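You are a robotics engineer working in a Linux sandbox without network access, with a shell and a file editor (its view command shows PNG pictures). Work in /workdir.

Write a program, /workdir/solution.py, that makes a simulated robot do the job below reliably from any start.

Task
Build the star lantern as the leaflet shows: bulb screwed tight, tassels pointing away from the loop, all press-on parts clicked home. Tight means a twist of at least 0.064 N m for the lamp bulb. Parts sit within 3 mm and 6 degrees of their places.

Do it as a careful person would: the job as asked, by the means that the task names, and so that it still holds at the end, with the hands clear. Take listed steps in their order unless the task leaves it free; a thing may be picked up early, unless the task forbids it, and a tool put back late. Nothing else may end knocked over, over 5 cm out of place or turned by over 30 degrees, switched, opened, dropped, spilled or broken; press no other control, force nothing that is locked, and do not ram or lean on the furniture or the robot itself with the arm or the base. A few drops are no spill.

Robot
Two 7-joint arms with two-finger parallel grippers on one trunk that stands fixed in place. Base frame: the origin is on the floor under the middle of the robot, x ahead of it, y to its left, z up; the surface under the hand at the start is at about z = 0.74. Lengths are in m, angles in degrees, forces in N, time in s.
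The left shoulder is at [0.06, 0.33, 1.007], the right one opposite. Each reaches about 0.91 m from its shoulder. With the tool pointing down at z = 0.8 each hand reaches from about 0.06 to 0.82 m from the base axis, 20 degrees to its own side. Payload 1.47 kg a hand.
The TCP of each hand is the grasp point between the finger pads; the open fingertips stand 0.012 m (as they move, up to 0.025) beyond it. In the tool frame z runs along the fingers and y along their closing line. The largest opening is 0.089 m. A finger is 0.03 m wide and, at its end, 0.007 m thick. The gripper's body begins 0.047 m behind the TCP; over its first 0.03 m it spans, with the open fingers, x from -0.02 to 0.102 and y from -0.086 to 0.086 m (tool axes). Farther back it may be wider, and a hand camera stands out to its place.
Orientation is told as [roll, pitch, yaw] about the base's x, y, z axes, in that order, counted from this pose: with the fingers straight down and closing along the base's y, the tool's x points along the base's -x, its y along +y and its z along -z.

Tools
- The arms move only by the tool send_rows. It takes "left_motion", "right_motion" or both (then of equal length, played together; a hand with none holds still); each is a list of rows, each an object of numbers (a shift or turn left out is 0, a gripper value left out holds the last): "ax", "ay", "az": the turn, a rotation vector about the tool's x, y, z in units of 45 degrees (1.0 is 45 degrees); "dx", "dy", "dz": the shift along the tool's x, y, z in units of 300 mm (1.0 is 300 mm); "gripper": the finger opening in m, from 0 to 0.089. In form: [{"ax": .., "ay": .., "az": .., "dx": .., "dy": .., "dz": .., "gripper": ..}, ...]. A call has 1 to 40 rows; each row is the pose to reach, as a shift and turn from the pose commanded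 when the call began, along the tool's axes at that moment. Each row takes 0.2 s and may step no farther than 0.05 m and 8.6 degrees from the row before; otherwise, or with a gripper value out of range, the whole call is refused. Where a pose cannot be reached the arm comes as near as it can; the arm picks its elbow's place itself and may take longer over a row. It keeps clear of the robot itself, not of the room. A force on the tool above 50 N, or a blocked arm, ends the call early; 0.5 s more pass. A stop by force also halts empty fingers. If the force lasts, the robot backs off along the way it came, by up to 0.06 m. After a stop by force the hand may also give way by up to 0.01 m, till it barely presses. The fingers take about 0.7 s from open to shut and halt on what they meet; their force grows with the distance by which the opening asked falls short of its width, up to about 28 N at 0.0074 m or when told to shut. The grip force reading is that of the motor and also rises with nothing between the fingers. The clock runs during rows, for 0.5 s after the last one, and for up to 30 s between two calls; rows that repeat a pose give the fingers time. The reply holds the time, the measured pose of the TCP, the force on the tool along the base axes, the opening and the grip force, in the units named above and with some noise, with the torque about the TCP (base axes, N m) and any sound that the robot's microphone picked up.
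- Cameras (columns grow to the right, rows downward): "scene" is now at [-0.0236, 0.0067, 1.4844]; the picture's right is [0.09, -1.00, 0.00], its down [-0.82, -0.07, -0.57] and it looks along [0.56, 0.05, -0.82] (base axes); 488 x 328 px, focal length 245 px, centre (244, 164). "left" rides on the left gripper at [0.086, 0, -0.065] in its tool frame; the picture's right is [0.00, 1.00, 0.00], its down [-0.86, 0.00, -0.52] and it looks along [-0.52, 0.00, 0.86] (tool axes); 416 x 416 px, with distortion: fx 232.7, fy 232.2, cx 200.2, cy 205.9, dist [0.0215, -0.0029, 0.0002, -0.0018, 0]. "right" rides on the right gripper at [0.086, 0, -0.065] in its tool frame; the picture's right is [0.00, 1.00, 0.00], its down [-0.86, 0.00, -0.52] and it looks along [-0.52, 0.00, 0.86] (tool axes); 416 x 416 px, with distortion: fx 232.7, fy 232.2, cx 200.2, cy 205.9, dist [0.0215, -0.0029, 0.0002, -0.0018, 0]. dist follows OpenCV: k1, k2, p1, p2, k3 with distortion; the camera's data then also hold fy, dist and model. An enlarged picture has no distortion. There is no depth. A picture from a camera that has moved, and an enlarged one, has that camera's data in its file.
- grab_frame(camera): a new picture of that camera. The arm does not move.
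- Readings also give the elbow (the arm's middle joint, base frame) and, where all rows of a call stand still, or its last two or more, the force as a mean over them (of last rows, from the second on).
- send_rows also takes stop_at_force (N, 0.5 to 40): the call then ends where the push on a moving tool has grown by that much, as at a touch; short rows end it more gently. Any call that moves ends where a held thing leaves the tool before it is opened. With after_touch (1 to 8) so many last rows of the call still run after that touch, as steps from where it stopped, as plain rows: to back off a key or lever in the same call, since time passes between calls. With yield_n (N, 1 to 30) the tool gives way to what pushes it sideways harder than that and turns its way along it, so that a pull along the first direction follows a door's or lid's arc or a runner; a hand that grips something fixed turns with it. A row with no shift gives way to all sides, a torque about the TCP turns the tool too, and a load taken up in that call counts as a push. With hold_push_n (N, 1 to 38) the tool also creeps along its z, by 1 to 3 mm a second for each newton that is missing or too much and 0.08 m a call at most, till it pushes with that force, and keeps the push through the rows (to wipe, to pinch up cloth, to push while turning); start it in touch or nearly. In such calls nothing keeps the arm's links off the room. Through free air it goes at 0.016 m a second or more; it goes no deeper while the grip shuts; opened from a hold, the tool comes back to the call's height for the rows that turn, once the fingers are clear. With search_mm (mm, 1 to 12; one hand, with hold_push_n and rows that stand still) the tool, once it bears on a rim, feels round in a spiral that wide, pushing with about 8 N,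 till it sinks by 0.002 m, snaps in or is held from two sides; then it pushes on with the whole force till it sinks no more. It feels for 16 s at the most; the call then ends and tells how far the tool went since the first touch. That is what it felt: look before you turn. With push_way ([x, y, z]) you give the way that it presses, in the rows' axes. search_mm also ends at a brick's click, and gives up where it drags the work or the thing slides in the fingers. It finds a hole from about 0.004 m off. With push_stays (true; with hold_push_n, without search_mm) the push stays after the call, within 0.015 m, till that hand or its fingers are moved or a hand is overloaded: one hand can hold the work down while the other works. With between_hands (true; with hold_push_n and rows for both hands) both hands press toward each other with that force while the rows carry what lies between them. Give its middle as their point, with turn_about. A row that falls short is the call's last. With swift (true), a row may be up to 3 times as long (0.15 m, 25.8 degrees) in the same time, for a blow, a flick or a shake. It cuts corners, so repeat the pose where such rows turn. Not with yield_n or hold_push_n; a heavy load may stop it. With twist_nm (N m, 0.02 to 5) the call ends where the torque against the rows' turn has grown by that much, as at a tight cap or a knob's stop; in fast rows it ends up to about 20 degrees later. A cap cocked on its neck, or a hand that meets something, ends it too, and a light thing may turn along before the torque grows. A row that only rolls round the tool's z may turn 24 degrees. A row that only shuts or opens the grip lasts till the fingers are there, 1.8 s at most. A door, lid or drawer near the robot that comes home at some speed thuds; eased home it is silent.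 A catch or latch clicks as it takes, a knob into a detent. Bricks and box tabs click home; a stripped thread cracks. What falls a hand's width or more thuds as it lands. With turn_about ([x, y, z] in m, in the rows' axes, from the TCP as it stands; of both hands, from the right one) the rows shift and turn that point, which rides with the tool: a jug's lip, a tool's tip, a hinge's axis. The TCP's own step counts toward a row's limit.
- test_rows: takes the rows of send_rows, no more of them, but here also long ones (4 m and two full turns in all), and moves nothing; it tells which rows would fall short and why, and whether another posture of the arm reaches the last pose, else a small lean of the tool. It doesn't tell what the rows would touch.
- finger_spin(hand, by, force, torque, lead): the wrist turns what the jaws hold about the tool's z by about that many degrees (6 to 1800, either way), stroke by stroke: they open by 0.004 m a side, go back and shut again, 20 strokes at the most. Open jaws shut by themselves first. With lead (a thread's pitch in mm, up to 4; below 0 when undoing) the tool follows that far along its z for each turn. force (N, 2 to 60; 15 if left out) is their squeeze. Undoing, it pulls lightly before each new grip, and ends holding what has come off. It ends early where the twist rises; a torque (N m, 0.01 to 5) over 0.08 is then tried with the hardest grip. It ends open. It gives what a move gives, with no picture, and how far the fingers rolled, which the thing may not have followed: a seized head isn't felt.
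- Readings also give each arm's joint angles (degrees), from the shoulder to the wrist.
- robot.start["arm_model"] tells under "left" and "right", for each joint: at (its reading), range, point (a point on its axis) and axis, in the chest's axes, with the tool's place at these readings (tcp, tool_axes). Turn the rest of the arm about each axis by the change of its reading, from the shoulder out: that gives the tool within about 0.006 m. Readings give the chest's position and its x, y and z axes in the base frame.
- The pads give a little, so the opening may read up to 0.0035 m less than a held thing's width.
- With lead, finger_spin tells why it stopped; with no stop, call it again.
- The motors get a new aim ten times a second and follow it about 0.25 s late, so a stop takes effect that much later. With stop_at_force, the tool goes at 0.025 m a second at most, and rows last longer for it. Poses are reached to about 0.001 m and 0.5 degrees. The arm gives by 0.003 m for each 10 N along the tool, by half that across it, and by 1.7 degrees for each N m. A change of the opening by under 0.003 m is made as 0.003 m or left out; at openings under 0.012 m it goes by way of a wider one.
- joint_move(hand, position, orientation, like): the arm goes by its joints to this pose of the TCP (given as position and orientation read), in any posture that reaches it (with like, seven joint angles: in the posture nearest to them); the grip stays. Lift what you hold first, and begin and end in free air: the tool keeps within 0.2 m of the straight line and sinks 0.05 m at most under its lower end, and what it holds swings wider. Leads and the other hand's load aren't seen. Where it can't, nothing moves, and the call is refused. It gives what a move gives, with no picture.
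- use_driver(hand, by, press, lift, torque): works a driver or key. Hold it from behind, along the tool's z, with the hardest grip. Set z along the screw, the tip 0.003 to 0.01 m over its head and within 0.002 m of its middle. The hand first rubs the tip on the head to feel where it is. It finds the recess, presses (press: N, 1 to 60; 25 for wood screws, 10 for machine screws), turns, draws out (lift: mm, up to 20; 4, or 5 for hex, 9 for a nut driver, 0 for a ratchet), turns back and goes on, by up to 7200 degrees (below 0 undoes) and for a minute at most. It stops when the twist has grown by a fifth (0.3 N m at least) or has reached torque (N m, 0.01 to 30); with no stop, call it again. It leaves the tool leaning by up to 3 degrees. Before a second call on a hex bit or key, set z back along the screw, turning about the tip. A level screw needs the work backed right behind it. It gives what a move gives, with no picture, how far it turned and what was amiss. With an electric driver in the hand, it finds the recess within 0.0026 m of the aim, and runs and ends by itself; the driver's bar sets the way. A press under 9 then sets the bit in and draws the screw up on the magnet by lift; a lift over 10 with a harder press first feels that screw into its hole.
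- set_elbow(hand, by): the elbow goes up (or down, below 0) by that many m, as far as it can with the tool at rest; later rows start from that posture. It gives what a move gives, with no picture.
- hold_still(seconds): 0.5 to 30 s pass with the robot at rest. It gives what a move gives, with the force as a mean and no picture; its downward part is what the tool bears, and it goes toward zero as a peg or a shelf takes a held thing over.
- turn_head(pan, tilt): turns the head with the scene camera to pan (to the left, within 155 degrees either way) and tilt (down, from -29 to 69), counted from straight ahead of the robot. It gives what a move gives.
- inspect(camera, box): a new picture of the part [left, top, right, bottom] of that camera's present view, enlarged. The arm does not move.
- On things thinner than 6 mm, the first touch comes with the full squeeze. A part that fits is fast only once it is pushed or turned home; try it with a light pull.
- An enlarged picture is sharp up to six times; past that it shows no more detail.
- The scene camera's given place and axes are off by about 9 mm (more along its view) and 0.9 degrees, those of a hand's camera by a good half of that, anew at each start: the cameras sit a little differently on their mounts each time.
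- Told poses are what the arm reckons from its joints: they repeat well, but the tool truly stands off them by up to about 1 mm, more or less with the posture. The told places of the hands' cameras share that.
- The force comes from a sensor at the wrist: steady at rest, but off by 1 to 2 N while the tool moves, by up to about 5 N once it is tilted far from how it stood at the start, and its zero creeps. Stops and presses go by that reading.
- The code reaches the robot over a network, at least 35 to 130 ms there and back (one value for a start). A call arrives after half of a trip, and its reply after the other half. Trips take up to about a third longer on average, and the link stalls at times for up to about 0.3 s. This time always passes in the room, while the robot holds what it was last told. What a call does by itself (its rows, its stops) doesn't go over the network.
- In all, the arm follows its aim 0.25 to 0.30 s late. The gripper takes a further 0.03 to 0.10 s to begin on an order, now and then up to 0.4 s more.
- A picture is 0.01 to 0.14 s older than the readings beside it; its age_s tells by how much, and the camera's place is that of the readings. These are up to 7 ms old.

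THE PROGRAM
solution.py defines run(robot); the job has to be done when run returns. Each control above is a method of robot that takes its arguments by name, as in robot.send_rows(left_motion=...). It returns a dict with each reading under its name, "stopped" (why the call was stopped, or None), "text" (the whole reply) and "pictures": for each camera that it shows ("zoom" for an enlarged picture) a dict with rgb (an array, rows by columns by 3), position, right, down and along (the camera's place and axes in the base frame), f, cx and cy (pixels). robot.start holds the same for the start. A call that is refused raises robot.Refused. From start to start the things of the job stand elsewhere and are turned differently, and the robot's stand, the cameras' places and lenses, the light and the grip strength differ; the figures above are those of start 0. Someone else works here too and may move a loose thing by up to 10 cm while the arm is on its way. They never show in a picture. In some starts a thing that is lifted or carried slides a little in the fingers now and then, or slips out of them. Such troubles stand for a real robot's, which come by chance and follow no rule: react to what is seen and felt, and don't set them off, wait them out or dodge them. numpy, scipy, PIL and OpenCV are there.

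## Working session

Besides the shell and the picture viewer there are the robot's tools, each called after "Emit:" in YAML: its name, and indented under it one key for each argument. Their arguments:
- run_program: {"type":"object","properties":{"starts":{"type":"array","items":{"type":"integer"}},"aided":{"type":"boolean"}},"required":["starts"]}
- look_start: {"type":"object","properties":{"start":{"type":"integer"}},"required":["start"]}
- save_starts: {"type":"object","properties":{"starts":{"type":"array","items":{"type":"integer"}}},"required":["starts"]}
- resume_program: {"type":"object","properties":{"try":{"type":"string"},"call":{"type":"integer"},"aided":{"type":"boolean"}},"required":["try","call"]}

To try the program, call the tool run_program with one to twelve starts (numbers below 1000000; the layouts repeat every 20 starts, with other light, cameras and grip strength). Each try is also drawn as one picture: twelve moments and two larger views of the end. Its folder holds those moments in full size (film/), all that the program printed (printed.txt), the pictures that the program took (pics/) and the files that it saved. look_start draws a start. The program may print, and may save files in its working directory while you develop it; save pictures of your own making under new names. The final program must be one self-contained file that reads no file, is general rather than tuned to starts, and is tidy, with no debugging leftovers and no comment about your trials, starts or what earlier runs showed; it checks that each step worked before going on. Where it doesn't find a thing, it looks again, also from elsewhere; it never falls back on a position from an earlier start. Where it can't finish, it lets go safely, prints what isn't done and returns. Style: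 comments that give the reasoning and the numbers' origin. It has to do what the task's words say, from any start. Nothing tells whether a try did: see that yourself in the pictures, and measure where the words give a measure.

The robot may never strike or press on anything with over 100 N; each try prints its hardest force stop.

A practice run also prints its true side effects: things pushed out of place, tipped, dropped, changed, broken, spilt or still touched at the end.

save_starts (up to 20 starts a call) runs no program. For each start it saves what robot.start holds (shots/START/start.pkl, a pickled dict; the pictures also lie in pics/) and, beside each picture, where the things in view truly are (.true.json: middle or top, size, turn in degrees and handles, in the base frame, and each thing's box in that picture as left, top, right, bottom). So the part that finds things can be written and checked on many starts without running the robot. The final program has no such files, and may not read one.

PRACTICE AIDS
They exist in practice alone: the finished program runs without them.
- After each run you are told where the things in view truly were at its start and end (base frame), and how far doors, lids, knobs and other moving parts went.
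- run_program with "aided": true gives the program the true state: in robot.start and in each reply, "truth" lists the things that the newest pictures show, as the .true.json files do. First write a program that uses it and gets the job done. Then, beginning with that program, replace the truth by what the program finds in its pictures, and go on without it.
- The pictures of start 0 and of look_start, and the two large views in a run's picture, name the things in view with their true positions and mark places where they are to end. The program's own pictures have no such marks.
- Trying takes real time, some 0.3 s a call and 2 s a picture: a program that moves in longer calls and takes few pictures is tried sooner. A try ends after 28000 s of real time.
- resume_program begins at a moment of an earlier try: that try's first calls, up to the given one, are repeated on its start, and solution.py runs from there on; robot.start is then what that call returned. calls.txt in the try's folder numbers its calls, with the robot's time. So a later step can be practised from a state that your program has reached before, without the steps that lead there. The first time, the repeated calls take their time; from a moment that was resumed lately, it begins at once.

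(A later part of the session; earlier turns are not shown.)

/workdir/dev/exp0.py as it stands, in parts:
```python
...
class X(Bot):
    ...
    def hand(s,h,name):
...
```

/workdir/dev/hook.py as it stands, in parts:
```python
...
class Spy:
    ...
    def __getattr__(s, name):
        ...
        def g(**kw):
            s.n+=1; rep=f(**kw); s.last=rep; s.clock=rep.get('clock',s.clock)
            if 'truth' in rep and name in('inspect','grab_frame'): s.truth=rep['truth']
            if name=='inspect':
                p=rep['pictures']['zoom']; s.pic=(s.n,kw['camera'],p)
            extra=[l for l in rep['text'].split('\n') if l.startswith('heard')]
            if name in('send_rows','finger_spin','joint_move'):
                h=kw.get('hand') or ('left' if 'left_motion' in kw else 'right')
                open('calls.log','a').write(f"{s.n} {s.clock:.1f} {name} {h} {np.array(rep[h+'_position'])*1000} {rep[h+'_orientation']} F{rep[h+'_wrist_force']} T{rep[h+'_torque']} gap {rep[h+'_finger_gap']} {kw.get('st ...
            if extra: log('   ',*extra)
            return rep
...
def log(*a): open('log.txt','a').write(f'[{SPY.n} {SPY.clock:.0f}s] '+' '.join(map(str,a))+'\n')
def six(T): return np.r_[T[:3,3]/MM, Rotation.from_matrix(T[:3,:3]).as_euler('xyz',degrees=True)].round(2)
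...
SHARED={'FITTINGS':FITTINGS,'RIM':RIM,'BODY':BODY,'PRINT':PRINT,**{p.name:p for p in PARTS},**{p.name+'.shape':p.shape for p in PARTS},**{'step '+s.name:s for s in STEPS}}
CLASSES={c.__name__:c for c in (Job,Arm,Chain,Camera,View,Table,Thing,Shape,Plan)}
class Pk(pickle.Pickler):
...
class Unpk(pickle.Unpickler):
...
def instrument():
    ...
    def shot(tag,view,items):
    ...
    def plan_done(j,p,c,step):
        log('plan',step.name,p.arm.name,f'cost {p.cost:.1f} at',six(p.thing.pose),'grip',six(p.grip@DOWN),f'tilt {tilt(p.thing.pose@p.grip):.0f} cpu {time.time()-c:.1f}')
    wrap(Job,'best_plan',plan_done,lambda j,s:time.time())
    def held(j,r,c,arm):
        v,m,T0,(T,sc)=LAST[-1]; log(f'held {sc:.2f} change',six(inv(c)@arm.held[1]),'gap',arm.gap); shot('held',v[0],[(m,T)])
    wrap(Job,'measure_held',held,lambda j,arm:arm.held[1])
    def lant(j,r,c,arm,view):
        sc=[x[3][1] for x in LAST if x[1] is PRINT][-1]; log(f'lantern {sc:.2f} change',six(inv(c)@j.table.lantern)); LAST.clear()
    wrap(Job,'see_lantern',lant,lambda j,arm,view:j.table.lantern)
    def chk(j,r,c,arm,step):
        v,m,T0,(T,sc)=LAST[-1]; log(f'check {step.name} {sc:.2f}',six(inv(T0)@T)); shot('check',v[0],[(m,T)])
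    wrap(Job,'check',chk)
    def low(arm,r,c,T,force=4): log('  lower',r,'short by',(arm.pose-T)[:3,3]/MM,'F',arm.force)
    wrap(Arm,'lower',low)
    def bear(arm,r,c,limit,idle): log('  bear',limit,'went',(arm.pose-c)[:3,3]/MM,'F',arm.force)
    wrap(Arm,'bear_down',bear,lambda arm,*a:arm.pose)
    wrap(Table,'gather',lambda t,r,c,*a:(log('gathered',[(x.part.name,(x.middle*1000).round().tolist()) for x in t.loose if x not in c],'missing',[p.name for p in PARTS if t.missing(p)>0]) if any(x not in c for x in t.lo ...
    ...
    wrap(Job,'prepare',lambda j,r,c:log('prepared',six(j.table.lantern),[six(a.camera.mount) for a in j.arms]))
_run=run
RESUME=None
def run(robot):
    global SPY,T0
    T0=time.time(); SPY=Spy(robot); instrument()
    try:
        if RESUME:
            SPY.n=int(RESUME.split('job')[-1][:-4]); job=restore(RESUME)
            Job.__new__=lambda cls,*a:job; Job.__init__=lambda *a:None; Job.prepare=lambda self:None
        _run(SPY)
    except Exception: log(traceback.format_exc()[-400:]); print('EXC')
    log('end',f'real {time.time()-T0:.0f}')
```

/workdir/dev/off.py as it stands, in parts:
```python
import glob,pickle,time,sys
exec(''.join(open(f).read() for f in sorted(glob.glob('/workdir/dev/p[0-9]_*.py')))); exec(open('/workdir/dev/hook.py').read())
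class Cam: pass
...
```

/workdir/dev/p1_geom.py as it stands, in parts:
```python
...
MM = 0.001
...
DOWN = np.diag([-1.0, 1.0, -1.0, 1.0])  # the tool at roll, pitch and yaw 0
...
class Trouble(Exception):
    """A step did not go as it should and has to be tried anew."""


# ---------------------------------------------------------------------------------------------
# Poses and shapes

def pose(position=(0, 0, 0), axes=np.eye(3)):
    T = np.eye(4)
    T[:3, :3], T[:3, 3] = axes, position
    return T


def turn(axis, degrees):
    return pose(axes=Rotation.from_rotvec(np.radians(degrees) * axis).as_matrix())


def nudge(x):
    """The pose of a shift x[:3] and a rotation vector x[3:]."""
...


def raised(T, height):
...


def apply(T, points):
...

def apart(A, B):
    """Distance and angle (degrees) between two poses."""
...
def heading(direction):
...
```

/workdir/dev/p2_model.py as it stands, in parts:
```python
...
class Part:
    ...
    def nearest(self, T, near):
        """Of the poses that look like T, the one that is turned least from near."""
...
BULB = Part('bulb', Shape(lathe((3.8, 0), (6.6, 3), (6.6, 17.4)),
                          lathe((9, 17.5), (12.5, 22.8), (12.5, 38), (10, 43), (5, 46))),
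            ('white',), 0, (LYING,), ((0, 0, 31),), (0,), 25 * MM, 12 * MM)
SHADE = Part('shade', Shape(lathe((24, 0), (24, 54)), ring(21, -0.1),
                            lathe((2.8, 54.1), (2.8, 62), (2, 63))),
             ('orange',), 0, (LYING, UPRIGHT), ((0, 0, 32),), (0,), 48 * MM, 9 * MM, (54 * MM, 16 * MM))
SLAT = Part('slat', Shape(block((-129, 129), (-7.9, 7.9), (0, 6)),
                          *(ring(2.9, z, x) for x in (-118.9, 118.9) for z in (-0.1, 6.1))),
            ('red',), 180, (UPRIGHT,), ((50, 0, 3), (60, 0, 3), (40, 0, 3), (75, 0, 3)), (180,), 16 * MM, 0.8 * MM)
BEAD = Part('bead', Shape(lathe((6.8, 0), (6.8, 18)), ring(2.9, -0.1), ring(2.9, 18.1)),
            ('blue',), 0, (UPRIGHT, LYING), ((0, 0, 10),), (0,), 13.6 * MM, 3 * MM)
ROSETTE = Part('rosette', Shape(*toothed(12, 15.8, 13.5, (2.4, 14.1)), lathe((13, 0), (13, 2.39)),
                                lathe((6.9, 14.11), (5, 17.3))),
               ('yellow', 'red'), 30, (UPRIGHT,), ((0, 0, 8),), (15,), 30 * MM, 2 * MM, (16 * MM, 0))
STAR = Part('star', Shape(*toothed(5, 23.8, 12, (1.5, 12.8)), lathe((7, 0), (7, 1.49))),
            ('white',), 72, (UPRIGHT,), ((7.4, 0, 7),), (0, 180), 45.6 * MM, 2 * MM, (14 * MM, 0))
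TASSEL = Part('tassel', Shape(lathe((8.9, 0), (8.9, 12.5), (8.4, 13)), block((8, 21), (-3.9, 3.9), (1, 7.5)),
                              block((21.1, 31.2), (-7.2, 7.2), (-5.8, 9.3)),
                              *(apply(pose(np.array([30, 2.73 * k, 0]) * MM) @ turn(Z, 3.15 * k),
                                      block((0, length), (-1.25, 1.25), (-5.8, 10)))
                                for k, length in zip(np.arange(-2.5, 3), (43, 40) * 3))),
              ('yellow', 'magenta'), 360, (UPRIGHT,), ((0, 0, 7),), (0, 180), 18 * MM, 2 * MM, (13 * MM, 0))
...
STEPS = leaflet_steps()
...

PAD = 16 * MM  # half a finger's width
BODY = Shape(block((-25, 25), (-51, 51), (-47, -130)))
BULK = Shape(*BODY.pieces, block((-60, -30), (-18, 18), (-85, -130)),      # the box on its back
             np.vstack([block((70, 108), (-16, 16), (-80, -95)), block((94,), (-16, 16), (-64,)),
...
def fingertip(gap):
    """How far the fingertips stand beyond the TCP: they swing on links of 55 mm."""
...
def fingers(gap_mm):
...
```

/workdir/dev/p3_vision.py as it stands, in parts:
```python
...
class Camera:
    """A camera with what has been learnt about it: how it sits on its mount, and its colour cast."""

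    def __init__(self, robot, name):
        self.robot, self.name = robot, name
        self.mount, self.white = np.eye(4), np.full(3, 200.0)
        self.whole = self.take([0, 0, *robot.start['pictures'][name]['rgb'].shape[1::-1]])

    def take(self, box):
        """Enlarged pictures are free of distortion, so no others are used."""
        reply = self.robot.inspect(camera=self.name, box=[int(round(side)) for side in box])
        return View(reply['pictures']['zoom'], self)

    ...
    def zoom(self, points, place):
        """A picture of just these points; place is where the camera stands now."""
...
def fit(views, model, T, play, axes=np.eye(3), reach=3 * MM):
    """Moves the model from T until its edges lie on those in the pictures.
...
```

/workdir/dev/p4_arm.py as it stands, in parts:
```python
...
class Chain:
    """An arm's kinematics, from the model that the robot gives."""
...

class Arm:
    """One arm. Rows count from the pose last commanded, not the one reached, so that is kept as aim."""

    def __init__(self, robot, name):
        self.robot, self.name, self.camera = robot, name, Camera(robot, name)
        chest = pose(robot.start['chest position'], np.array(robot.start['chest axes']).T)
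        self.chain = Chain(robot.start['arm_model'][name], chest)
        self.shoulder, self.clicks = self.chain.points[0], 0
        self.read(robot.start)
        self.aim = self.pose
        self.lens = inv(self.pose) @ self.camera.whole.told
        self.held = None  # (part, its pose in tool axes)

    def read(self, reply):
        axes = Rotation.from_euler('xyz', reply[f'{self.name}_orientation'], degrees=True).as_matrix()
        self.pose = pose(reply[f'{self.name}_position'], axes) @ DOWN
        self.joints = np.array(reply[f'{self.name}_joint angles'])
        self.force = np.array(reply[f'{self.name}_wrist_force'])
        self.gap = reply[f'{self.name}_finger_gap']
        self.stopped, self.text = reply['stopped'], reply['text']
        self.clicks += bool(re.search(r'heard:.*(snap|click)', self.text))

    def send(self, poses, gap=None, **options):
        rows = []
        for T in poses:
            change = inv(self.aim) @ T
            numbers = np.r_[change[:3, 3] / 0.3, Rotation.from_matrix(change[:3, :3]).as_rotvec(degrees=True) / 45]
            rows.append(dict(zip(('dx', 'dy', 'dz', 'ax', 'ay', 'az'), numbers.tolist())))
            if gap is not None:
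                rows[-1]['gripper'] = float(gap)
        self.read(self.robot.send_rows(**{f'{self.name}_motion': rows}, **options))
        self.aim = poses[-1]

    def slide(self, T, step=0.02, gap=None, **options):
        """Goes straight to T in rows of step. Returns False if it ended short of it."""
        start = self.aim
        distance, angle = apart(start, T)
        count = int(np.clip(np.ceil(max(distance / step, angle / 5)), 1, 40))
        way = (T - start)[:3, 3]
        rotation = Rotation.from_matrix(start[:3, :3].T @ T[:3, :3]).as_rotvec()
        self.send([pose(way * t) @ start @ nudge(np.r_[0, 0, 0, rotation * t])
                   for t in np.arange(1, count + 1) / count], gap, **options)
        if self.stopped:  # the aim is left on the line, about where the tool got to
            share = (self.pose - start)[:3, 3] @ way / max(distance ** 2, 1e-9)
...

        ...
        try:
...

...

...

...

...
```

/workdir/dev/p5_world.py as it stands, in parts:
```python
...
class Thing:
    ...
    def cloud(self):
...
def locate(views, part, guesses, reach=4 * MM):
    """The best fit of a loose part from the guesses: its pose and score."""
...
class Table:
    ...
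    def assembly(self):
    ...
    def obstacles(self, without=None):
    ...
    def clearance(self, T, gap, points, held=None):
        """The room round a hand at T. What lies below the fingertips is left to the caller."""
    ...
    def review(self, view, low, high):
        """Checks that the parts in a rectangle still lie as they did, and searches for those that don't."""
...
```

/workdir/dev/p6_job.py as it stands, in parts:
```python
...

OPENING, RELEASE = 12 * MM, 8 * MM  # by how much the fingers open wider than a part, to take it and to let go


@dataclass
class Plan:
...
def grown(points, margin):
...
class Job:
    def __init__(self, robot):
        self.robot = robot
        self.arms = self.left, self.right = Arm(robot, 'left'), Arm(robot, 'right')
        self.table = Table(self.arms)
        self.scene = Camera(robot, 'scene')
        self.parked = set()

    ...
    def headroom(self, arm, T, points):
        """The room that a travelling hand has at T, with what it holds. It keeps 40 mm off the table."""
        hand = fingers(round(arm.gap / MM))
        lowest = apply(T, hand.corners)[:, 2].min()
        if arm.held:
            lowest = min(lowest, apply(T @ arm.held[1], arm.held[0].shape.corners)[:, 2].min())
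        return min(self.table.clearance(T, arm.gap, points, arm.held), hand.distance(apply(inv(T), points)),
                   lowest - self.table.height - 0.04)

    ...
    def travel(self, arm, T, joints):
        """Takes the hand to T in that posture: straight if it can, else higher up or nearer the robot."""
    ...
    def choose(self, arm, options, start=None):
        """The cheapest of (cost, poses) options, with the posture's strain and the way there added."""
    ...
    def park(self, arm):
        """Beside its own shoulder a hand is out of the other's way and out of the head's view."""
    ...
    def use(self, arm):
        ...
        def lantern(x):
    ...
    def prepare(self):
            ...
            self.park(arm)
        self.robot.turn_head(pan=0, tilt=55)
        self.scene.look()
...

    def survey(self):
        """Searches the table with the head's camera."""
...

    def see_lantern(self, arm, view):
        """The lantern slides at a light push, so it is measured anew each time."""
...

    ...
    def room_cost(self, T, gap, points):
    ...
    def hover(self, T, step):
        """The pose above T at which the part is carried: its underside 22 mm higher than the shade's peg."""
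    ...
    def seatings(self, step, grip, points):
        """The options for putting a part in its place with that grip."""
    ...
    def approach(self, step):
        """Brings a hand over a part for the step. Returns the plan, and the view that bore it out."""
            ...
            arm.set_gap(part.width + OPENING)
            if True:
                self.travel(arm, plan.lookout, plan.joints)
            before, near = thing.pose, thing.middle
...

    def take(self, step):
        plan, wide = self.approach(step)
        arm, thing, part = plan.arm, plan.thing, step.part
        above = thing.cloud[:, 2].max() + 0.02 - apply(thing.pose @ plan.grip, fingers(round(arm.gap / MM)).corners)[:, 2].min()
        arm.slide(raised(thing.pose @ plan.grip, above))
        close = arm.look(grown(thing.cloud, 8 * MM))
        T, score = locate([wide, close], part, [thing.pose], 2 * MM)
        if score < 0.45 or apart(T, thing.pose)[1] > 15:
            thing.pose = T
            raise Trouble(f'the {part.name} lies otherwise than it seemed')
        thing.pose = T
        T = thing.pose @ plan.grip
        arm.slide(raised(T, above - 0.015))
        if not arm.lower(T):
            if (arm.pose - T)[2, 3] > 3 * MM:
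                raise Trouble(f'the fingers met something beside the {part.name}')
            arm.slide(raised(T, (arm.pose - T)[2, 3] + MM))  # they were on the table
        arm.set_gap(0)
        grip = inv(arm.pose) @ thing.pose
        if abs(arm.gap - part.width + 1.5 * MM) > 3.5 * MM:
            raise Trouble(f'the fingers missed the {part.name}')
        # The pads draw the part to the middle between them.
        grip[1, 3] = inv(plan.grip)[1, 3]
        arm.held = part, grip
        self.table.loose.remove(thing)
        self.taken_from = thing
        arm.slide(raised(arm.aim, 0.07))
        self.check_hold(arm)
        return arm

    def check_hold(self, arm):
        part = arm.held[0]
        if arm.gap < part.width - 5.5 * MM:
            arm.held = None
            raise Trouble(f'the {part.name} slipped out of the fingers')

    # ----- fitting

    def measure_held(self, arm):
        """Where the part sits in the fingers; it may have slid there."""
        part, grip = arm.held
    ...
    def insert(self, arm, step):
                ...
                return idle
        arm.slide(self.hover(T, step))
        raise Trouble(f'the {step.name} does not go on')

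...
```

View /workdir/pics/m.png

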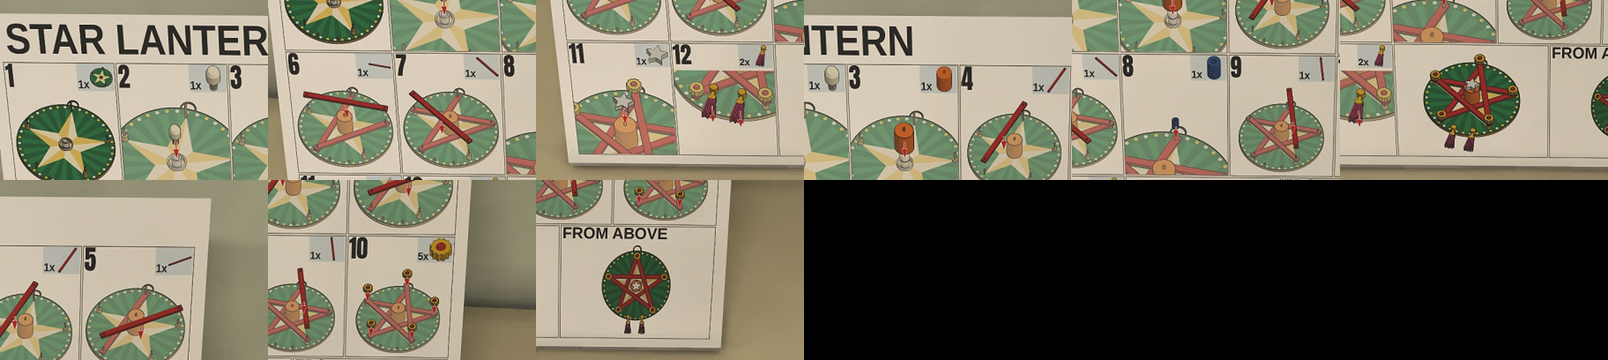

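```bash
cd /workdir; cp -r dev /tmp/dev_backup1; python - <<'E'
import re
# ---- link
s=open('dev/p1_geom.py').read()
s=s.replace('''    """A step did not go as it should and has to be tried anew."""
''','''    """A step did not go as it should and has to be tried anew."""


class Link:
    """The robot's controls, with an ear on every reply: only its snap tells that a part is home."""

    def __init__(self, robot):
        self.robot, self.start, self.snaps = robot, robot.start, 0

    def call(self, control, **arguments):
        try:
            reply = getattr(self.robot, control)(**arguments)
        except self.robot.Refused as refusal:
            raise Trouble(f'{control} was refused: {refusal}') from refusal
        self.snaps += bool(re.search(r'heard:.*(snap|click)', reply['text']))
        return reply
''')
open('dev/p1_geom.py','w').write(s)
s=open('dev/p3_vision.py').read()
s=s.replace('''    def __init__(self, robot, name):
        self.robot, self.name = robot, name''','''    def __init__(self, link, name):
        self.link, self.name = link, name''').replace("*robot.start['pictures']","*link.start['pictures']").replace("self.robot.inspect(camera","self.link.call('inspect', camera")
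open('dev/p3_vision.py','w').write(s)
s=open('dev/p4_arm.py').read()
a=s.index("class Arm:")
s=s[:a]+'''class Arm:
    """One arm. Rows count from the pose last commanded, not the one reached, so that is kept as aim."""

    def __init__(self, link, name):
        self.link, self.name, self.camera = link, name, Camera(link, name)
        chest = pose(link.start['chest position'], np.array(link.start['chest axes']).T)
        self.chain = Chain(link.start['arm_model'][name], chest)
        self.shoulder = self.chain.points[0]
        self.held = None  # the part in the fingers, and its pose in tool axes
        self.lost = None  # the part that last slipped out of them, and its pose at that moment
        self.read(link.start)
        self.aim = self.pose
        self.lens = inv(self.pose) @ self.camera.whole.told

    def read(self, reply):
        axes = Rotation.from_euler('xyz', reply[f'{self.name}_orientation'], degrees=True).as_matrix()
        self.pose = pose(reply[f'{self.name}_position'], axes) @ DOWN
        self.joints = np.array(reply[f'{self.name}_joint angles'])
        self.force = np.array(reply[f'{self.name}_wrist_force'])
        self.gap = reply[f'{self.name}_finger_gap']
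        self.stopped, self.text = reply['stopped'], reply['text']
        if self.held and self.gap < self.held[0].width - 5.5 * MM:  # the pads give by 3.5 mm at most
            (part, grip), self.held, self.aim = self.held, None, self.pose
            self.lost = part, self.pose @ grip
            raise Trouble(f'the {part.name} slipped out of the fingers')

    def lowest(self, T):
        """The height of the lowest corner of the fingers, or of what they hold, with the tool at T."""
        corners = [fingers(round(self.gap / MM)).corners]
        if self.held:
            corners.append(apply(self.held[1], self.held[0].shape.corners))
        return apply(T, np.vstack(corners))[:, 2].min()

    def send(self, poses, gap=None, **options):
        rows = []
        for T in poses:
            change = inv(self.aim) @ T
            numbers = np.r_[change[:3, 3] / 0.3, Rotation.from_matrix(change[:3, :3]).as_rotvec(degrees=True) / 45]
            rows.append(dict(zip(('dx', 'dy', 'dz', 'ax', 'ay', 'az'), numbers.tolist())))
            if gap is not None:
                rows[-1]['gripper'] = float(gap)
        self.read(self.link.call('send_rows', **{f'{self.name}_motion': rows}, **options))
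        self.aim = poses[-1]

    def slide(self, T, step=0.02, **options):
        """Goes straight to T in rows of step. Returns False if a touch that was asked for ended it."""
        start = self.aim
        distance, angle = apart(start, T)
        count = int(np.clip(np.ceil(max(distance / step, angle / 5)), 1, 40))
        way = (T - start)[:3, 3]
        rotation = Rotation.from_matrix(start[:3, :3].T @ T[:3, :3]).as_rotvec()
        self.send([pose(way * t) @ start @ nudge(np.r_[0, 0, 0, rotation * t])
                   for t in np.arange(1, count + 1) / count], **options)
        touched = bool(self.stopped) and 'stop_at_force' in options and 'measured one' not in self.stopped
        if touched:  # the aim is left on the line, about where the tool got to
            share = (self.pose - start)[:3, 3] @ way / max(distance ** 2, 1e-9)
            self.aim = pose(way * share) @ start @ nudge(np.r_[0, 0, 0, rotation * np.clip(share, 0, 1)])
        elif self.stopped or apart(self.aim, self.pose)[0] > 20 * MM or 'out of reach' in self.text:
            self.aim = self.pose
            raise Trouble(f'the {self.name} arm could not follow: {self.stopped}')
        return not touched

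    def swing(self, T, joints):
        """Goes to T by the joints."""
        angles = Rotation.from_matrix((T @ DOWN)[:3, :3]).as_euler('xyz', degrees=True)
        self.read(self.link.call('joint_move', hand=self.name, position=T[:3, 3].tolist(),
                                 orientation=angles.tolist(), like=joints.tolist()))
        self.aim = T if apart(T, self.pose)[0] < 3 * MM else self.pose
        if self.aim is not T:
            raise Trouble(f'the {self.name} arm was stopped on its way: {self.stopped}')

    def lower(self, T, force=4):
        """Goes to T at 8 mm a second, slowly enough to stop gently at a touch. Returns False if it did."""
        return self.slide(T, 1.6 * MM, stop_at_force=force)

    def rise(self, height):
        """Goes straight up until all that the hand has is above that height."""
        if self.lowest(self.aim) < height - MM:
            self.slide(raised(self.aim, height - self.lowest(self.aim)))

    def set_gap(self, gap):
        if abs(gap - self.gap) > 3 * MM:
            self.send([self.aim], np.clip(gap, 0, 0.089))

    def let_go(self):
        self.held = None
        self.set_gap(self.gap + RELEASE)

    def bear_down(self, limit, idle):
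        """Pushes down in steps until a snap or limit newtons over the idle force, then eases off."""
        snaps = self.link.snaps
        for _ in range(12):
            lacking = limit - (self.force - idle)[2]
            if self.link.snaps > snaps or lacking < 2:
                break
            self.slide(raised(self.aim, -np.clip(0.3 * lacking, 1, 2.5) * MM), 1.3 * MM)  # it gives 0.3 mm a newton
        self.slide(raised(self.aim, (self.pose - self.aim)[2, 3]))

    def look(self, points=None):
        """A picture from the hand's camera: whole, or enlarged round the points."""
        place = self.pose @ self.lens @ self.camera.mount
        view = self.camera.look() if points is None else self.camera.zoom(points, place)
        view.blockers = [(fingers(round(self.gap / MM)), self.pose), (BODY, self.pose)]
        return view
'''
open('dev/p4_arm.py','w').write(s)
s=open('dev/p2_model.py').read()
s=s.replace("PAD = 16 * MM  # half a finger's width\n","PAD = 16 * MM  # half a finger's width\nOPENING, RELEASE = 12 * MM, 8 * MM  # by how much the fingers open wider than a part, to take it and to let go\n")
open('dev/p2_model.py','w').write(s)

s=open('dev/p6_job.py').read()
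s=s.replace("OPENING, RELEASE = 12 * MM, 8 * MM  # by how much the fingers open wider than a part, to take it and to let go\n\n\n","")
s=s.replace('''        self.robot = robot
        self.arms = self.left, self.right = Arm(robot, 'left'), Arm(robot, 'right')''','''        self.link = Link(robot)
        self.arms = self.left, self.right = Arm(self.link, 'left'), Arm(self.link, 'right')''').replace("Camera(robot, 'scene')","Camera(self.link, 'scene')")
s=s.replace("self.robot.turn_head(pan=0, tilt=55)","self.link.call('turn_head', pan=0, tilt=55)")
s=s.replace('''        hand = fingers(round(arm.gap / MM))
        lowest = apply(T, hand.corners)[:, 2].min()
        if arm.held:
            lowest = min(lowest, apply(T @ arm.held[1], arm.held[0].shape.corners)[:, 2].min())
        return min(self.table.clearance(T, arm.gap, points, arm.held), hand.distance(apply(inv(T), points)),
                   lowest - self.table.height - 0.04)''','''        return min(self.table.clearance(T, arm.gap, points, arm.held), arm.lowest(T) - self.table.height - 0.04,
                   fingers(round(arm.gap / MM)).distance(apply(inv(T), points)))''')
s=s.replace('''            if True:
                self.travel(arm, plan.lookout, plan.joints)''','''            self.travel(arm, plan.lookout, plan.joints)''')
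a=s.index("    def take(self, step):")
s=s[:a]+'''    def take(self, step):
        plan, wide = self.approach(step)
        arm, thing, part = plan.arm, plan.thing, step.part
        above = thing.cloud[:, 2].max() + 0.02 - arm.lowest(thing.pose @ plan.grip)
        arm.slide(raised(thing.pose @ plan.grip, above))
        close = arm.look(grown(thing.cloud, 8 * MM))
        before = thing.pose
        thing.pose, score = locate([wide, close], part, [thing.pose], 2 * MM)
        if score < 0.45 or apart(before, thing.pose)[1] > 15:
            raise Trouble(f'the {part.name} lies otherwise than it seemed')
        T = thing.pose @ plan.grip
        arm.slide(raised(T, above - 0.015))
        if not arm.lower(T):
            if (arm.pose - T)[2, 3] > 3 * MM:
                raise Trouble(f'the fingers met something beside the {part.name}')
            arm.slide(raised(T, (arm.pose - T)[2, 3] + MM))  # they were on the table
        arm.set_gap(0)
        if abs(arm.gap - part.width + 1.5 * MM) > 3.5 * MM:
            arm.set_gap(part.width + OPENING)
            raise Trouble(f'the fingers missed the {part.name}')
        grip = inv(arm.pose) @ thing.pose
        grip[1, 3] = inv(plan.grip)[1, 3]  # the pads draw the part to the middle between them
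        arm.held, self.origin = (part, grip), thing.pose
        self.table.loose.remove(thing)
        arm.slide(raised(arm.aim, 0.07))
        return arm

    def put_back(self, arm):
        """Lays the held part down where it was taken from."""
        part, grip = arm.held
        T = self.origin @ inv(grip)
        _, poses, joints = self.choose(arm, [(0, [raised(T, 0.07), T])])
        if poses is None:
            raise Trouble(f'no way to put the {part.name} back')
        self.travel(arm, poses[0], joints)
        arm.slide(raised(T, 0.03))
        arm.lower(T)
        self.table.loose.append(Thing(part, arm.pose @ grip))
        arm.let_go()

    # ----- fitting

    def measure_held(self, arm):
        """Finds how the part sits in the fingers: it may have slid or turned between the pads."""
        part, grip = arm.held
        view = arm.look(grown(apply(arm.pose @ grip, part.shape.cloud), 10 * MM))
        axes, best = arm.pose[:3, :3], (None, 0)
        slides = itertools.product((0, 6, -6), (0, 6, -6, 12), (0, 8, -8, 16, -16))
        for x, z, angle in sorted(slides, key=norm):
            T = arm.pose @ pose(np.array([x, 0, z]) * MM) @ turn(Y, angle) @ grip
            T, _ = fit([view], part.shape, T, (1.5, 1.5, 1, 2, 3, 2), axes, 4 * MM)
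            best = max(best, fit([view], part.shape, T, (1, 1, 0.7, 1, 1, 1), axes, 1.5 * MM), key=lambda result: result[1])
            if best[1] > 0.62:
                break
        if best[1] < 0.45:
            raise Trouble(f'the {part.name} is not seen in the fingers')
        arm.held = part, inv(arm.pose) @ best[0]
        return view

    def take_aim(self, arm, step):
        """Brings the held part over its place. Returns the tool's pose that seats it."""
        part = step.part
        for _ in range(4):
            view = self.measure_held(arm)
            grip = arm.held[1]
            if part is not SLAT:
                view = arm.look()
            view.blockers = view.blockers + [(part.shape, arm.pose @ grip)]
            self.see_lantern(view)
            T = part.nearest(self.table.lantern @ step.seat, arm.pose @ grip) @ inv(grip)
            distance, angle = apart(self.hover(T, step), arm.aim)
            if distance < 0.015 and angle < 6:  # from farther off the errors would not drop out
                return T
            self.go_over(arm, step)
        raise Trouble(f'the {part.name} does not stay over its place')

    def go_over(self, arm, step):
        _, poses, joints = self.choose(arm, self.seatings(step, inv(arm.held[1]), self.table.obstacles()))
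        if poses is None:
            raise Trouble(f'no way to the place of the {step.name}')
        self.travel(arm, poses[0], joints)

    def insert(self, arm, step):
        """Lowers the held part over its post, peg or socket. Returns the force on the tool in free air.

        The chamfers catch a miss of about 1.3 mm, so after a miss it tries that much to one side. Along
        the camera's view, the tool's x, the measurement is least sure.
        """
        self.go_over(arm, step)
        for x, y in ((0, 0), (0, 0), (1.3, 0), (-1.3, 0), (0, 1.3), (0, -1.3), (2.6, 0), (-2.6, 0)):
            T = self.take_aim(arm, step)
            across = T[:3, 1] * [1, 1, 0]
            T = pose((x * np.cross(across, Z) + y * across) * MM) @ T
            arm.slide(raised(T, step.entry + 4 * MM))
            idle = arm.force
            arm.lower(raised(T, -2 * MM))
            if (arm.pose - T)[2, 3] < step.entry - 2.5 * MM:
                return idle
            arm.slide(self.hover(arm.aim, step, T))
        raise Trouble(f'the {step.name} does not go on')

    def place(self, arm, step):
        snaps = self.link.snaps
        idle = self.insert(arm, step)
        if step.part.crown and self.link.snaps == snaps:
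            arm.bear_down(16, idle)  # more would push it through the fingers
        arm.let_go()
        arm.slide(self.hover(arm.aim, step))

    def check(self, arm, step):
        """Makes sure that the part sits on its post, peg or socket. Returns its pose relative to its seat."""
        part, view = step.part, arm.look()
        self.see_lantern(view)
        seat = self.table.lantern @ step.seat
        view.blockers += self.table.assembly()[1:]
        T, score = max((fit([view], part.shape, raised(seat, height), (0.3, 0.3, 2, 0.5, 0.5, 3))
                        for height in (0, 4 * MM)), key=lambda result: result[1])
        return inv(seat) @ T, score

    def press(self, arm, step):
        """Presses a part home with the fingertips. The task names up to 35 N for that."""
        height, gap = step.part.crown
        crown, points = apply(self.table.lantern @ step.seat, height * Z), self.table.obstacles()
        points = points[norm((points - crown)[:, :2], axis=1) > 8 * MM]
        points = points[(points[:, 2] > crown[2] + MM) | (norm((points - crown)[:, :2], axis=1) > 26 * MM)]
        options = []
        for yaw, lean in itertools.product(range(0, 360, 30), (0, 10, -10, 20, -20, 30, -30)):
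            R = turn(Z, heading(arm.aim[:, 1]) - 90 + yaw) @ turn(Y, lean) @ DOWN
            T = pose(crown - apply(R, [-np.sign(lean) * PAD, 0, fingertip(gap)])) @ R
            options.append((abs(lean) / 8 + self.room_cost(T, gap, points), [raised(T, 0.035), raised(T, -0.015), T]))
        _, poses, joints = self.choose(arm, options)
        if poses is None:
            raise Trouble(f'no way to press the {step.name}')
        arm.set_gap(gap)
        self.travel(arm, poses[0], joints)
        idle = arm.force
        arm.slide(raised(poses[2], 0.014))
        arm.lower(raised(poses[2], -3 * MM))
        arm.bear_down(42, idle)
        arm.slide(self.hover(poses[2], step))

    def screw(self, step):
        """Takes the standing bulb from above and turns it until the twist rises."""
        table = self.table
        # The pads cover the globe's straight part when the fingertips are 24 mm above the bulb's tip.
        spot = apply(table.lantern @ step.seat, (29 * MM + fingertip(BULB.width)) * Z)
        options = [(0, [pose(spot + 0.05 * Z) @ turn(Z, yaw) @ DOWN, pose(spot) @ turn(Z, yaw) @ DOWN])
                   for yaw in range(0, 360, 30)]
        arm, (_, poses, joints) = min(((arm, self.choose(arm, options)) for arm in self.arms), key=lambda option: option[1][0])
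        if poses is None:
            raise Trouble('the socket is out of reach')
        self.use(arm)
        arm.set_gap(BULB.width + 16 * MM)
        self.travel(arm, poses[0], joints)
        self.see_lantern(arm.look())
        T = pose(apply(table.lantern @ step.seat, (29 * MM + fingertip(BULB.width)) * Z), arm.aim[:3, :3])
        arm.slide(raised(T, 0.03))
        if not arm.lower(T):
            raise Trouble('the fingers met the bulb')
        for _ in range(5):
            arm.read(self.link.call('finger_spin', hand=arm.name, by=360, force=20, torque=0.075, lead=2.5))
            arm.aim = arm.pose
            if 'twist' in (arm.stopped or ''):
                break
        else:
            raise Trouble('the bulb does not get tight')
        arm.set_gap(BULB.width + 12 * MM)
        arm.slide(raised(arm.aim, 0.06))
        return arm

    def fit_part(self, step):
        arm = self.take(step)
        snaps = self.link.snaps
        self.place(arm, step)
        self.check(arm, step)
        self.table.fitted.append(step)
        if step.part is BULB:
            arm = self.screw(step)
            self.check(arm, step)
        elif step.part.crown and self.link.snaps == snaps:
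            self.press(arm, step)
            self.check(arm, step)

    def recover(self):
        """Gets the hands clear and empty, and looks at everything anew."""
        table = self.table
        for arm in self.arms:
            arm.rise(table.height + 0.1)
            if arm.held:
                self.put_back(arm)
                arm.rise(table.height + 0.1)
            arm.lost = None
        for area in self.survey():
            table.review(*area)

    def build(self):
        for step in STEPS[len(self.table.fitted):]:
            for _ in range(4):
                try:
                    self.fit_part(step)
                    break
                except Trouble as trouble:
                    print(f'{step.name}: {trouble}')
                    if step in self.table.fitted:
                        raise
                    self.recover()
            else:
                raise Trouble(f'gave up on the {step.name}')


def run(robot):
    job = Job(robot)
    job.prepare()
    job.build()
    for arm in job.arms:
        job.park(arm)
'''
s=s.replace("def see_lantern(self, arm, view):","def see_lantern(self, view):")
s=s.replace("arm.slide(self.hover(arm.aim, step, T))","arm.slide(self.hover(T, step))")
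open('dev/p6_job.py','w').write(s)

h=open('dev/hook.py').read()
h=h.replace("(Job,Arm,Chain,","(Job,Link,Arm,Chain,")
h=h.replace("def lant(j,r,c,arm,view):","def lant(j,r,c,view):").replace("lambda j,arm,view:j.table.lantern","lambda j,view:j.table.lantern")
h=h.replace("v,m,T0,(T,sc)=LAST[-1]; log(f'check {step.name} {sc:.2f}',six(inv(T0)@T)); shot('check',v[0],[(m,T)])","v,m,T0,_=LAST[-1]; log(f'check {step.name} {r[1]:.2f}',six(r[0])); shot('check',v[0],[(m,j.table.lantern@step.seat@r[0])])")
h=h.replace("v,m,T0,(T,sc)=LAST[-1]; log(f'held {sc:.2f} change'","v,m,T0,(T,sc)=LAST[-1]; T=arm.pose@arm.held[1]; L=[x[3][1] for x in LAST if x[0][0] is r]; log(f'held {max(L[1::2]):.2f} n={len(L)//2} change'")
h=h.replace("{(rep['stopped'] or '')[:70]}","{(rep['stopped'] or '')[:170]}")
h=h.replace("    log('end',f'real","    final(robot)\n    log('end',f'real")
h=h.replace("_run=run\n",'''def final(robot):
    t=robot.grab_frame(camera='scene').get('truth')
    if not t: return
    back=[x for x in t if x['name']=='lantern back'][0]; L=pose(back['centre'])@turn(Z,back['yaw']+90)@pose((-.011,0,-.016))
    names={'star slat':SLAT,'rosette':ROSETTE,'tassel':TASSEL,'centre star':STAR,'lamp shade':SHADE,'lamp bulb':BULB,'spacer bead':BEAD}
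    out=[]
    for st in STEPS:
        c=apply(L@st.seat,st.part.shape.middle); xs=[x for x in t if names.get(x['name']) is st.part]
        if not xs: out.append(f'{st.name}:unseen'); continue
        x=min(xs,key=lambda x:norm(x['centre']-c)); d=(x['centre']-c)/MM
        yaw=(x['yaw']-back['yaw']+{SLAT:-90-heading(st.seat[:,0])}.get(st.part,0)); p={SLAT:180,STAR:72,ROSETTE:30,TASSEL:360}.get(st.part)
        out.append(f"{st.name}:{d.round().astype(int).tolist()}"+(f"y{(yaw+p/2)%p-p/2:.0f}" if p else '')+(f"t{x['tilt']}" if x['tilt'] else ''))
    log('FINAL',' '.join(out).replace(', ',','))
_run=run
''')
open('dev/hook.py','w').write(h)
E
python dev/build.py hook; grep -h "stopped\|force" runs/027_start1/calls.log | cut -c100-260 | head -3
```

```text
2] gap 0.0299 4 stopped in row 9 (right hand): the force on the tool changed by as muc  
.03] gap 0.0299 4 stopped in row 10 (right hand): the force on the tool changed by as mu  
, 0.01] gap 0.0299 4 stopped in row 10 (right hand): the force on the tool changed by as mu ['heard: snap'] 
```

Emit:
run_program:
  starts: [1,2]
  aided: true

```text
start 1: the program ran to its end; ended at 329 s after 181 calls; force stops 1, the hardest at 50 N; side effects: none; picture: runs/030_start1/film.png
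truly, at the start (base frame, m): lantern back middle [0.529, -0.05, 0.766], turned -90.0 degrees; star slat middle [0.451, 0.169, 0.757], turned -9.0 degrees; star slat middle [0.483, 0.221, 0.757], turned 0.0 degrees; star slat middle [0.487, 0.265, 0.757], turned 0.0 degrees; star slat middle [0.479, 0.309, 0.757], turned 0.0 degrees; star slat middle [0.525, 0.374, 0.755], turned -9.0 degrees; spacer bead middle [0.617, -0.377, 0.749], turned 21.0 degrees; rosette middle [0.332, -0.092, 0.75], turned -45.0 degrees; rosette middle [0.496, -0.351, 0.748], turned -74.0 degrees; rosette middle [0.754, -0.41, 0.748], turned -163.0 degrees; rosette middle [0.685, -0.373, 0.748], turned 86.0 degrees; rosette middle [0.63, -0.464, 0.748], turned 83.0 degrees; lamp bulb middle [0.519, -0.264, 0.752], turned -97.0 degrees; lamp shade middle [0.473, -0.498, 0.764], turned 152.0 degrees; centre star middle [0.629, -0.263, 0.747], turned -79.0 degrees; tassel middle [0.313, -0.306, 0.749], turned 160.0 degrees
truly, at the end (base frame, m): lantern back middle [0.528, -0.051, 0.766], turned -90.0 degrees; star slat middle [0.455, 0.169, 0.757], turned -9.0 degrees; star slat middle [0.529, -0.014, 0.753], turned 162.0 degrees; star slat middle [0.487, 0.265, 0.757], turned 0.0 degrees; star slat middle [0.479, 0.309, 0.757], turned 0.0 degrees; star slat middle [0.525, 0.374, 0.755], turned -9.0 degrees; spacer bead middle [0.617, -0.377, 0.749], turned 21.0 degrees; rosette middle [0.332, -0.092, 0.75], turned -45.0 degrees; rosette middle [0.496, -0.351, 0.748], turned -74.0 degrees; rosette middle [0.754, -0.41, 0.748], turned -163.0 degrees; rosette middle [0.685, -0.373, 0.748], turned 86.0 degrees; rosette middle [0.63, -0.464, 0.748], turned 83.0 degrees; lamp bulb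 middle [0.517, -0.051, 0.774], turned -64.0 degrees; lamp shade middle [0.517, -0.051, 0.782], turned -122.0 degrees; centre star middle [0.629, -0.263, 0.747], turned -79.0 degrees; tassel middle [0.313, -0.306, 0.749], turned 160.0 degrees
slat 1: the slat slipped out of the fingers
slat 1: the slat 1 does not go on
EXC

start 2: the program ran to its end; ended at 534 s after 340 calls; force stops 0; side effects: none; picture: runs/030_start2/film.png
truly, at the start (base frame, m): lantern back middle [0.479, 0.05, 0.766], turned -90.0 degrees; star slat middle [0.46, 0.244, 0.743], turned 1.0 degrees; star slat middle [0.426, 0.317, 0.757], turned 3.0 degrees; star slat middle [0.437, 0.365, 0.757], turned 0.0 degrees; star slat middle [0.428, 0.419, 0.757], turned -1.0 degrees; star slat middle [0.426, 0.468, 0.757], turned 0.0 degrees; spacer bead middle [0.623, -0.167, 0.749], turned -133.0 degrees; rosette middle [0.568, -0.155, 0.748], turned 20.0 degrees; rosette middle [0.272, 0.055, 0.75], turned 168.0 degrees; rosette middle [0.449, -0.21, 0.748], turned 155.0 degrees; rosette middle [0.554, -0.225, 0.748], turned -18.0 degrees; rosette middle [0.411, -0.29, 0.748], turned 27.0 degrees; lamp bulb middle [0.392, -0.181, 0.752], turned -89.0 degrees; lamp shade middle [0.288, -0.409, 0.764], turned -75.0 degrees; centre star middle [0.333, -0.311, 0.747], turned 72.0 degrees; tassel middle [0.292, -0.172, 0.749], turned 126.0 degrees
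truly, at the end (base frame, m): lantern back middle [0.479, 0.05, 0.766], turned -90.0 degrees; star slat middle [0.481, 0.087, 0.753], turned -18.0 degrees; star slat middle [0.437, 0.028, 0.759], turned -54.0 degrees; star slat middle [0.507, 0.051, 0.765], turned -90.0 degrees; star slat middle [0.443, 0.08, 0.789], turned -126.0 degrees; star slat middle [0.426, 0.468, 0.757], turned 0.0 degrees; spacer bead middle [0.594, 0.05, 0.765], turned 109.0 degrees; rosette middle [0.568, -0.155, 0.748], turned 20.0 degrees; rosette middle [0.272, 0.055, 0.75], turned 168.0 degrees; rosette middle [0.449, -0.21, 0.748], turned 155.0 degrees; rosette middle [0.554, -0.225, 0.748], turned -18.0 degrees; rosette middle [0.411, -0.29, 0.748], turned 27.0 degrees; lamp shade middle [0.468, 0.05, 0.782], turned 149.0 degrees; centre star middle [0.333, -0.311, 0.747], turned 72.0 degrees; tassel middle [0.292, -0.172, 0.749], turned 126.0 degrees; tassel middle [0.412, -0.429, 0.749], turned -155.0 degrees
slat 1: the slat lies otherwise than it seemed
slat 3: the slat did not stay put
slat 3: the fingers met something beside the slat
bead: the bead lies otherwise than it seemed
slat 5: the slat lies otherwise than it seemed
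slat 5: the slat lies otherwise than it seemed
slat 5: the slat lies otherwise than it seemed
slat 5: the slat lies otherwise than it seemed
EXC
```

```bash
cd /workdir; cat > dev/lg.sh <<'E'
#!/bin/bash
# compact log: lg.sh run [from-step]
sed -n "/===== ${2:-}/,\$p" runs/$1/log.txt | grep -v "lantern 0\.[89]" | sed -E 's/ +/ /g; s/\[ /[/g; s/ \]/]/g; s/([0-9]\.[0-9])[0-9]([] ])/\1\2/g' | cut -c1-${3:-150}
E
chmod +x dev/lg.sh; dev/lg.sh 030_start1 "slat 1"; tail -5 runs/030_start1/calls.log | cut -c1-330; grep -h "stopped\|left the" runs/030_start1/calls.log | grep -v "changed by" | cut -c1-330
```

```text
[107 230s] ===== slat 1 real 200
[107 230s] plan slat 1 left cost 1.8 at [454.0 172.6 751.2 -21.3 0.6 171.] grip [-50. 0. 27.0 0. 0. -0.] tilt 21 cpu 0.2
[112 240s] plan slat 1 left cost 0.8 at [450.0 169.2 750.5 0.0 -0.3 171.4] grip [-50. 0. 25.7 0. 0. -0.] tilt 0 cpu 0.2
[114 242s] plan slat 1 left cost 3.9 at [483.3 222. 749.9 0.0 -0.1 0.0] grip [43.4 -0. 27.7 0. -8. 180.] tilt 8 cpu 0.8
[120 251s] lower True short by [0.8 0.2 0.2] F [-0.3 -0.2 -0.1]
[124 258s] held 0.9 n=1 change [-0.7 -0.1 1.1 -0.0 0.0 0.2] gap 0.0161
[126 262s] TROUBLE the slat slipped out of the fingers read
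[132 267s] ===== slat 1 real 232
[132 267s] plan slat 1 left cost 1.8 at [456.5 173.3 747.7 -20.9 0.8 170.9] grip [-50. 0. 26.2 0. 0. -0.] tilt 21 cpu 0.2
[135 274s] plan slat 1 left cost 0.7 at [454.9 168.3 749.1 0.0 -0.1 171.4] grip [-50. 0. 25.7 0. 0. -0.] tilt 0 cpu 0.2
[141 282s] lower True short by [-0.2 -0.4 0.0] F [0.1 -0.2 0.]
[145 287s] held 0.8 n=1 change [0.4 0.2 2.2 -0.1 -0.2 0.2] gap 0.0161
[147 290s] lower False short by [-0.0 -0.1 41.3] F [-0.5 0.2 0.3]
[149 291s] held 0.7 n=1 change [-0.2 0.3 0.7 -0.2 0.1 -0.0] gap 0.0161
[151 294s] lower False short by [0.5 -0.7 42.5] F [0.3 -0.2 0.8]
[153 295s] held 0.7 n=1 change [0.1 -0.4 -0.4 0.0 -0.2 -0.0] gap 0.0161
[155 299s] lower False short by [0.4 -0.7 41.0] F [0. -0.2 0.1]
[157 300s] held 0.8 n=1 change [0.7 0.0 0.3 0.0 0.2 0.0] gap 0.0161
[159 303s] lower False short by [0.4 -0.4 42.0] F [0.4 -0.1 0.1]
[161 304s] held 0.8 n=1 change [0.0 0.0 -0.7 0.1 -0.1 0.] gap 0.0161
[163 308s] lower False short by [0.4 -0.7 40.9] F [0. -0.3 0.5]
[165 309s] held 0.7 n=1 change [-0.1 -0.2 -0.1 0.0 0.0 -0.0] gap 0.0161
[167 312s] lower False short by [1.0 -0.7 41.3] F [-0.5 0.4 0.7]
[169 313s] held 0.8 n=1 change [1. -0.0 0.2 -0.2 0.0 0.] gap 0.0161
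[171 317s] lower False short by [0.1 -0.5 40.9] F [0. -0.1 0.4]
[173 318s] held 0.9 n=1 change [1.4 0.2 -0.0 -0.0 0.1 0.0] gap 0.0161
[175 321s] lower False short by [0.3 -0.5 41.1] F [-0.7 0.2 1.5]
[176 322s] TROUBLE the slat 1 does not go on insert
[180 329s] TROUBLE the slat slipped out of the fingers read
[180 329s] ^^^^^^^^^^^^^^^^^^^^^^^^
 File "solution.py", line 691, in send
 self.read(self.link.call('send_rows', **{f'{self.name}_motion': rows}, **options))
 ~~~~~~~~~^^^^^^^^^^^^^^^^^^^^^^^^^^^^^^^^^^^^^^^^^^^^^^^^^^^^^^^^^^^^^^^^^^^^^^^^^
 File "solution.py", line 674, in read
 raise Trouble(f'the {part.name} slipped out of the fingers')
<run_path>.Trouble: the slat slipped out of the fingers

[180 329s] FINAL bulb:[0,0,0] shade:[0,0,1] slat 1:[0,0,0]y0 slat 2:[43,60,-6]y36 slat 3:[-27,37,-12]y72 slat 4:[43,14,-18]y-72 bead:[-25,-326,-16] sl
[180 329s] end real 287
176 322.3 send_rows left [581.5 -30.9 858.3] [0.3, -0.1, 162.1] F[-0.5, -0.2, -0.4] T[0.04, -0.08, 0.01] gap 0.0161    
177 323.1 send_rows left [581.3 -31.3 865. ] [0.3, -0.1, 162.1] F[-0.2, 0.1, -0.3] T[-0.03, -0.04, 0.0] gap 0.0161    
178 325.1 joint_move left [506.9 161.2 845.7] [0.5, -0.1, 171.1] F[0.2, 0.1, 0.0] T[-0.02, 0.01, 0.01] gap 0.0161    
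179 326.1 send_rows left [507.8 160.6 806.8] [0.5, 0.0, 171.0] F[-0.2, 0.1, -0.1] T[-0.01, -0.04, 0.01] gap 0.0161    
180 328.6 send_rows left [507.5 160.8 790.3] [0.5, -0.1, 171.0] F[-0.1, 0.2, 0.2] T[-0.02, -0.02, 0.0] gap 0.0 4 stopped in row 11 (left hand): the held thing left the tool; the commanded pose is now the measured one  
126 262.0 send_rows left [487.8   1.4 803.5] [0.1, -8.0, -18.2] F[-0.6, 0.1, -0.4] T[-0.01, -0.09, 0.01] gap 0.0 4 stopped in row 13 (left hand): the force on the tool passed its limit at 50 N (the readings are from after the stop); the commanded pose is now the measured one  
180 328.6 send_rows left [507.5 160.8 790.3] [0.5, -0.1, 171.0] F[-0.1, 0.2, 0.2] T[-0.02, -0.02, 0.0] gap 0.0 4 stopped in row 11 (left hand): the held thing left the tool; the commanded pose is now the measured one  
```

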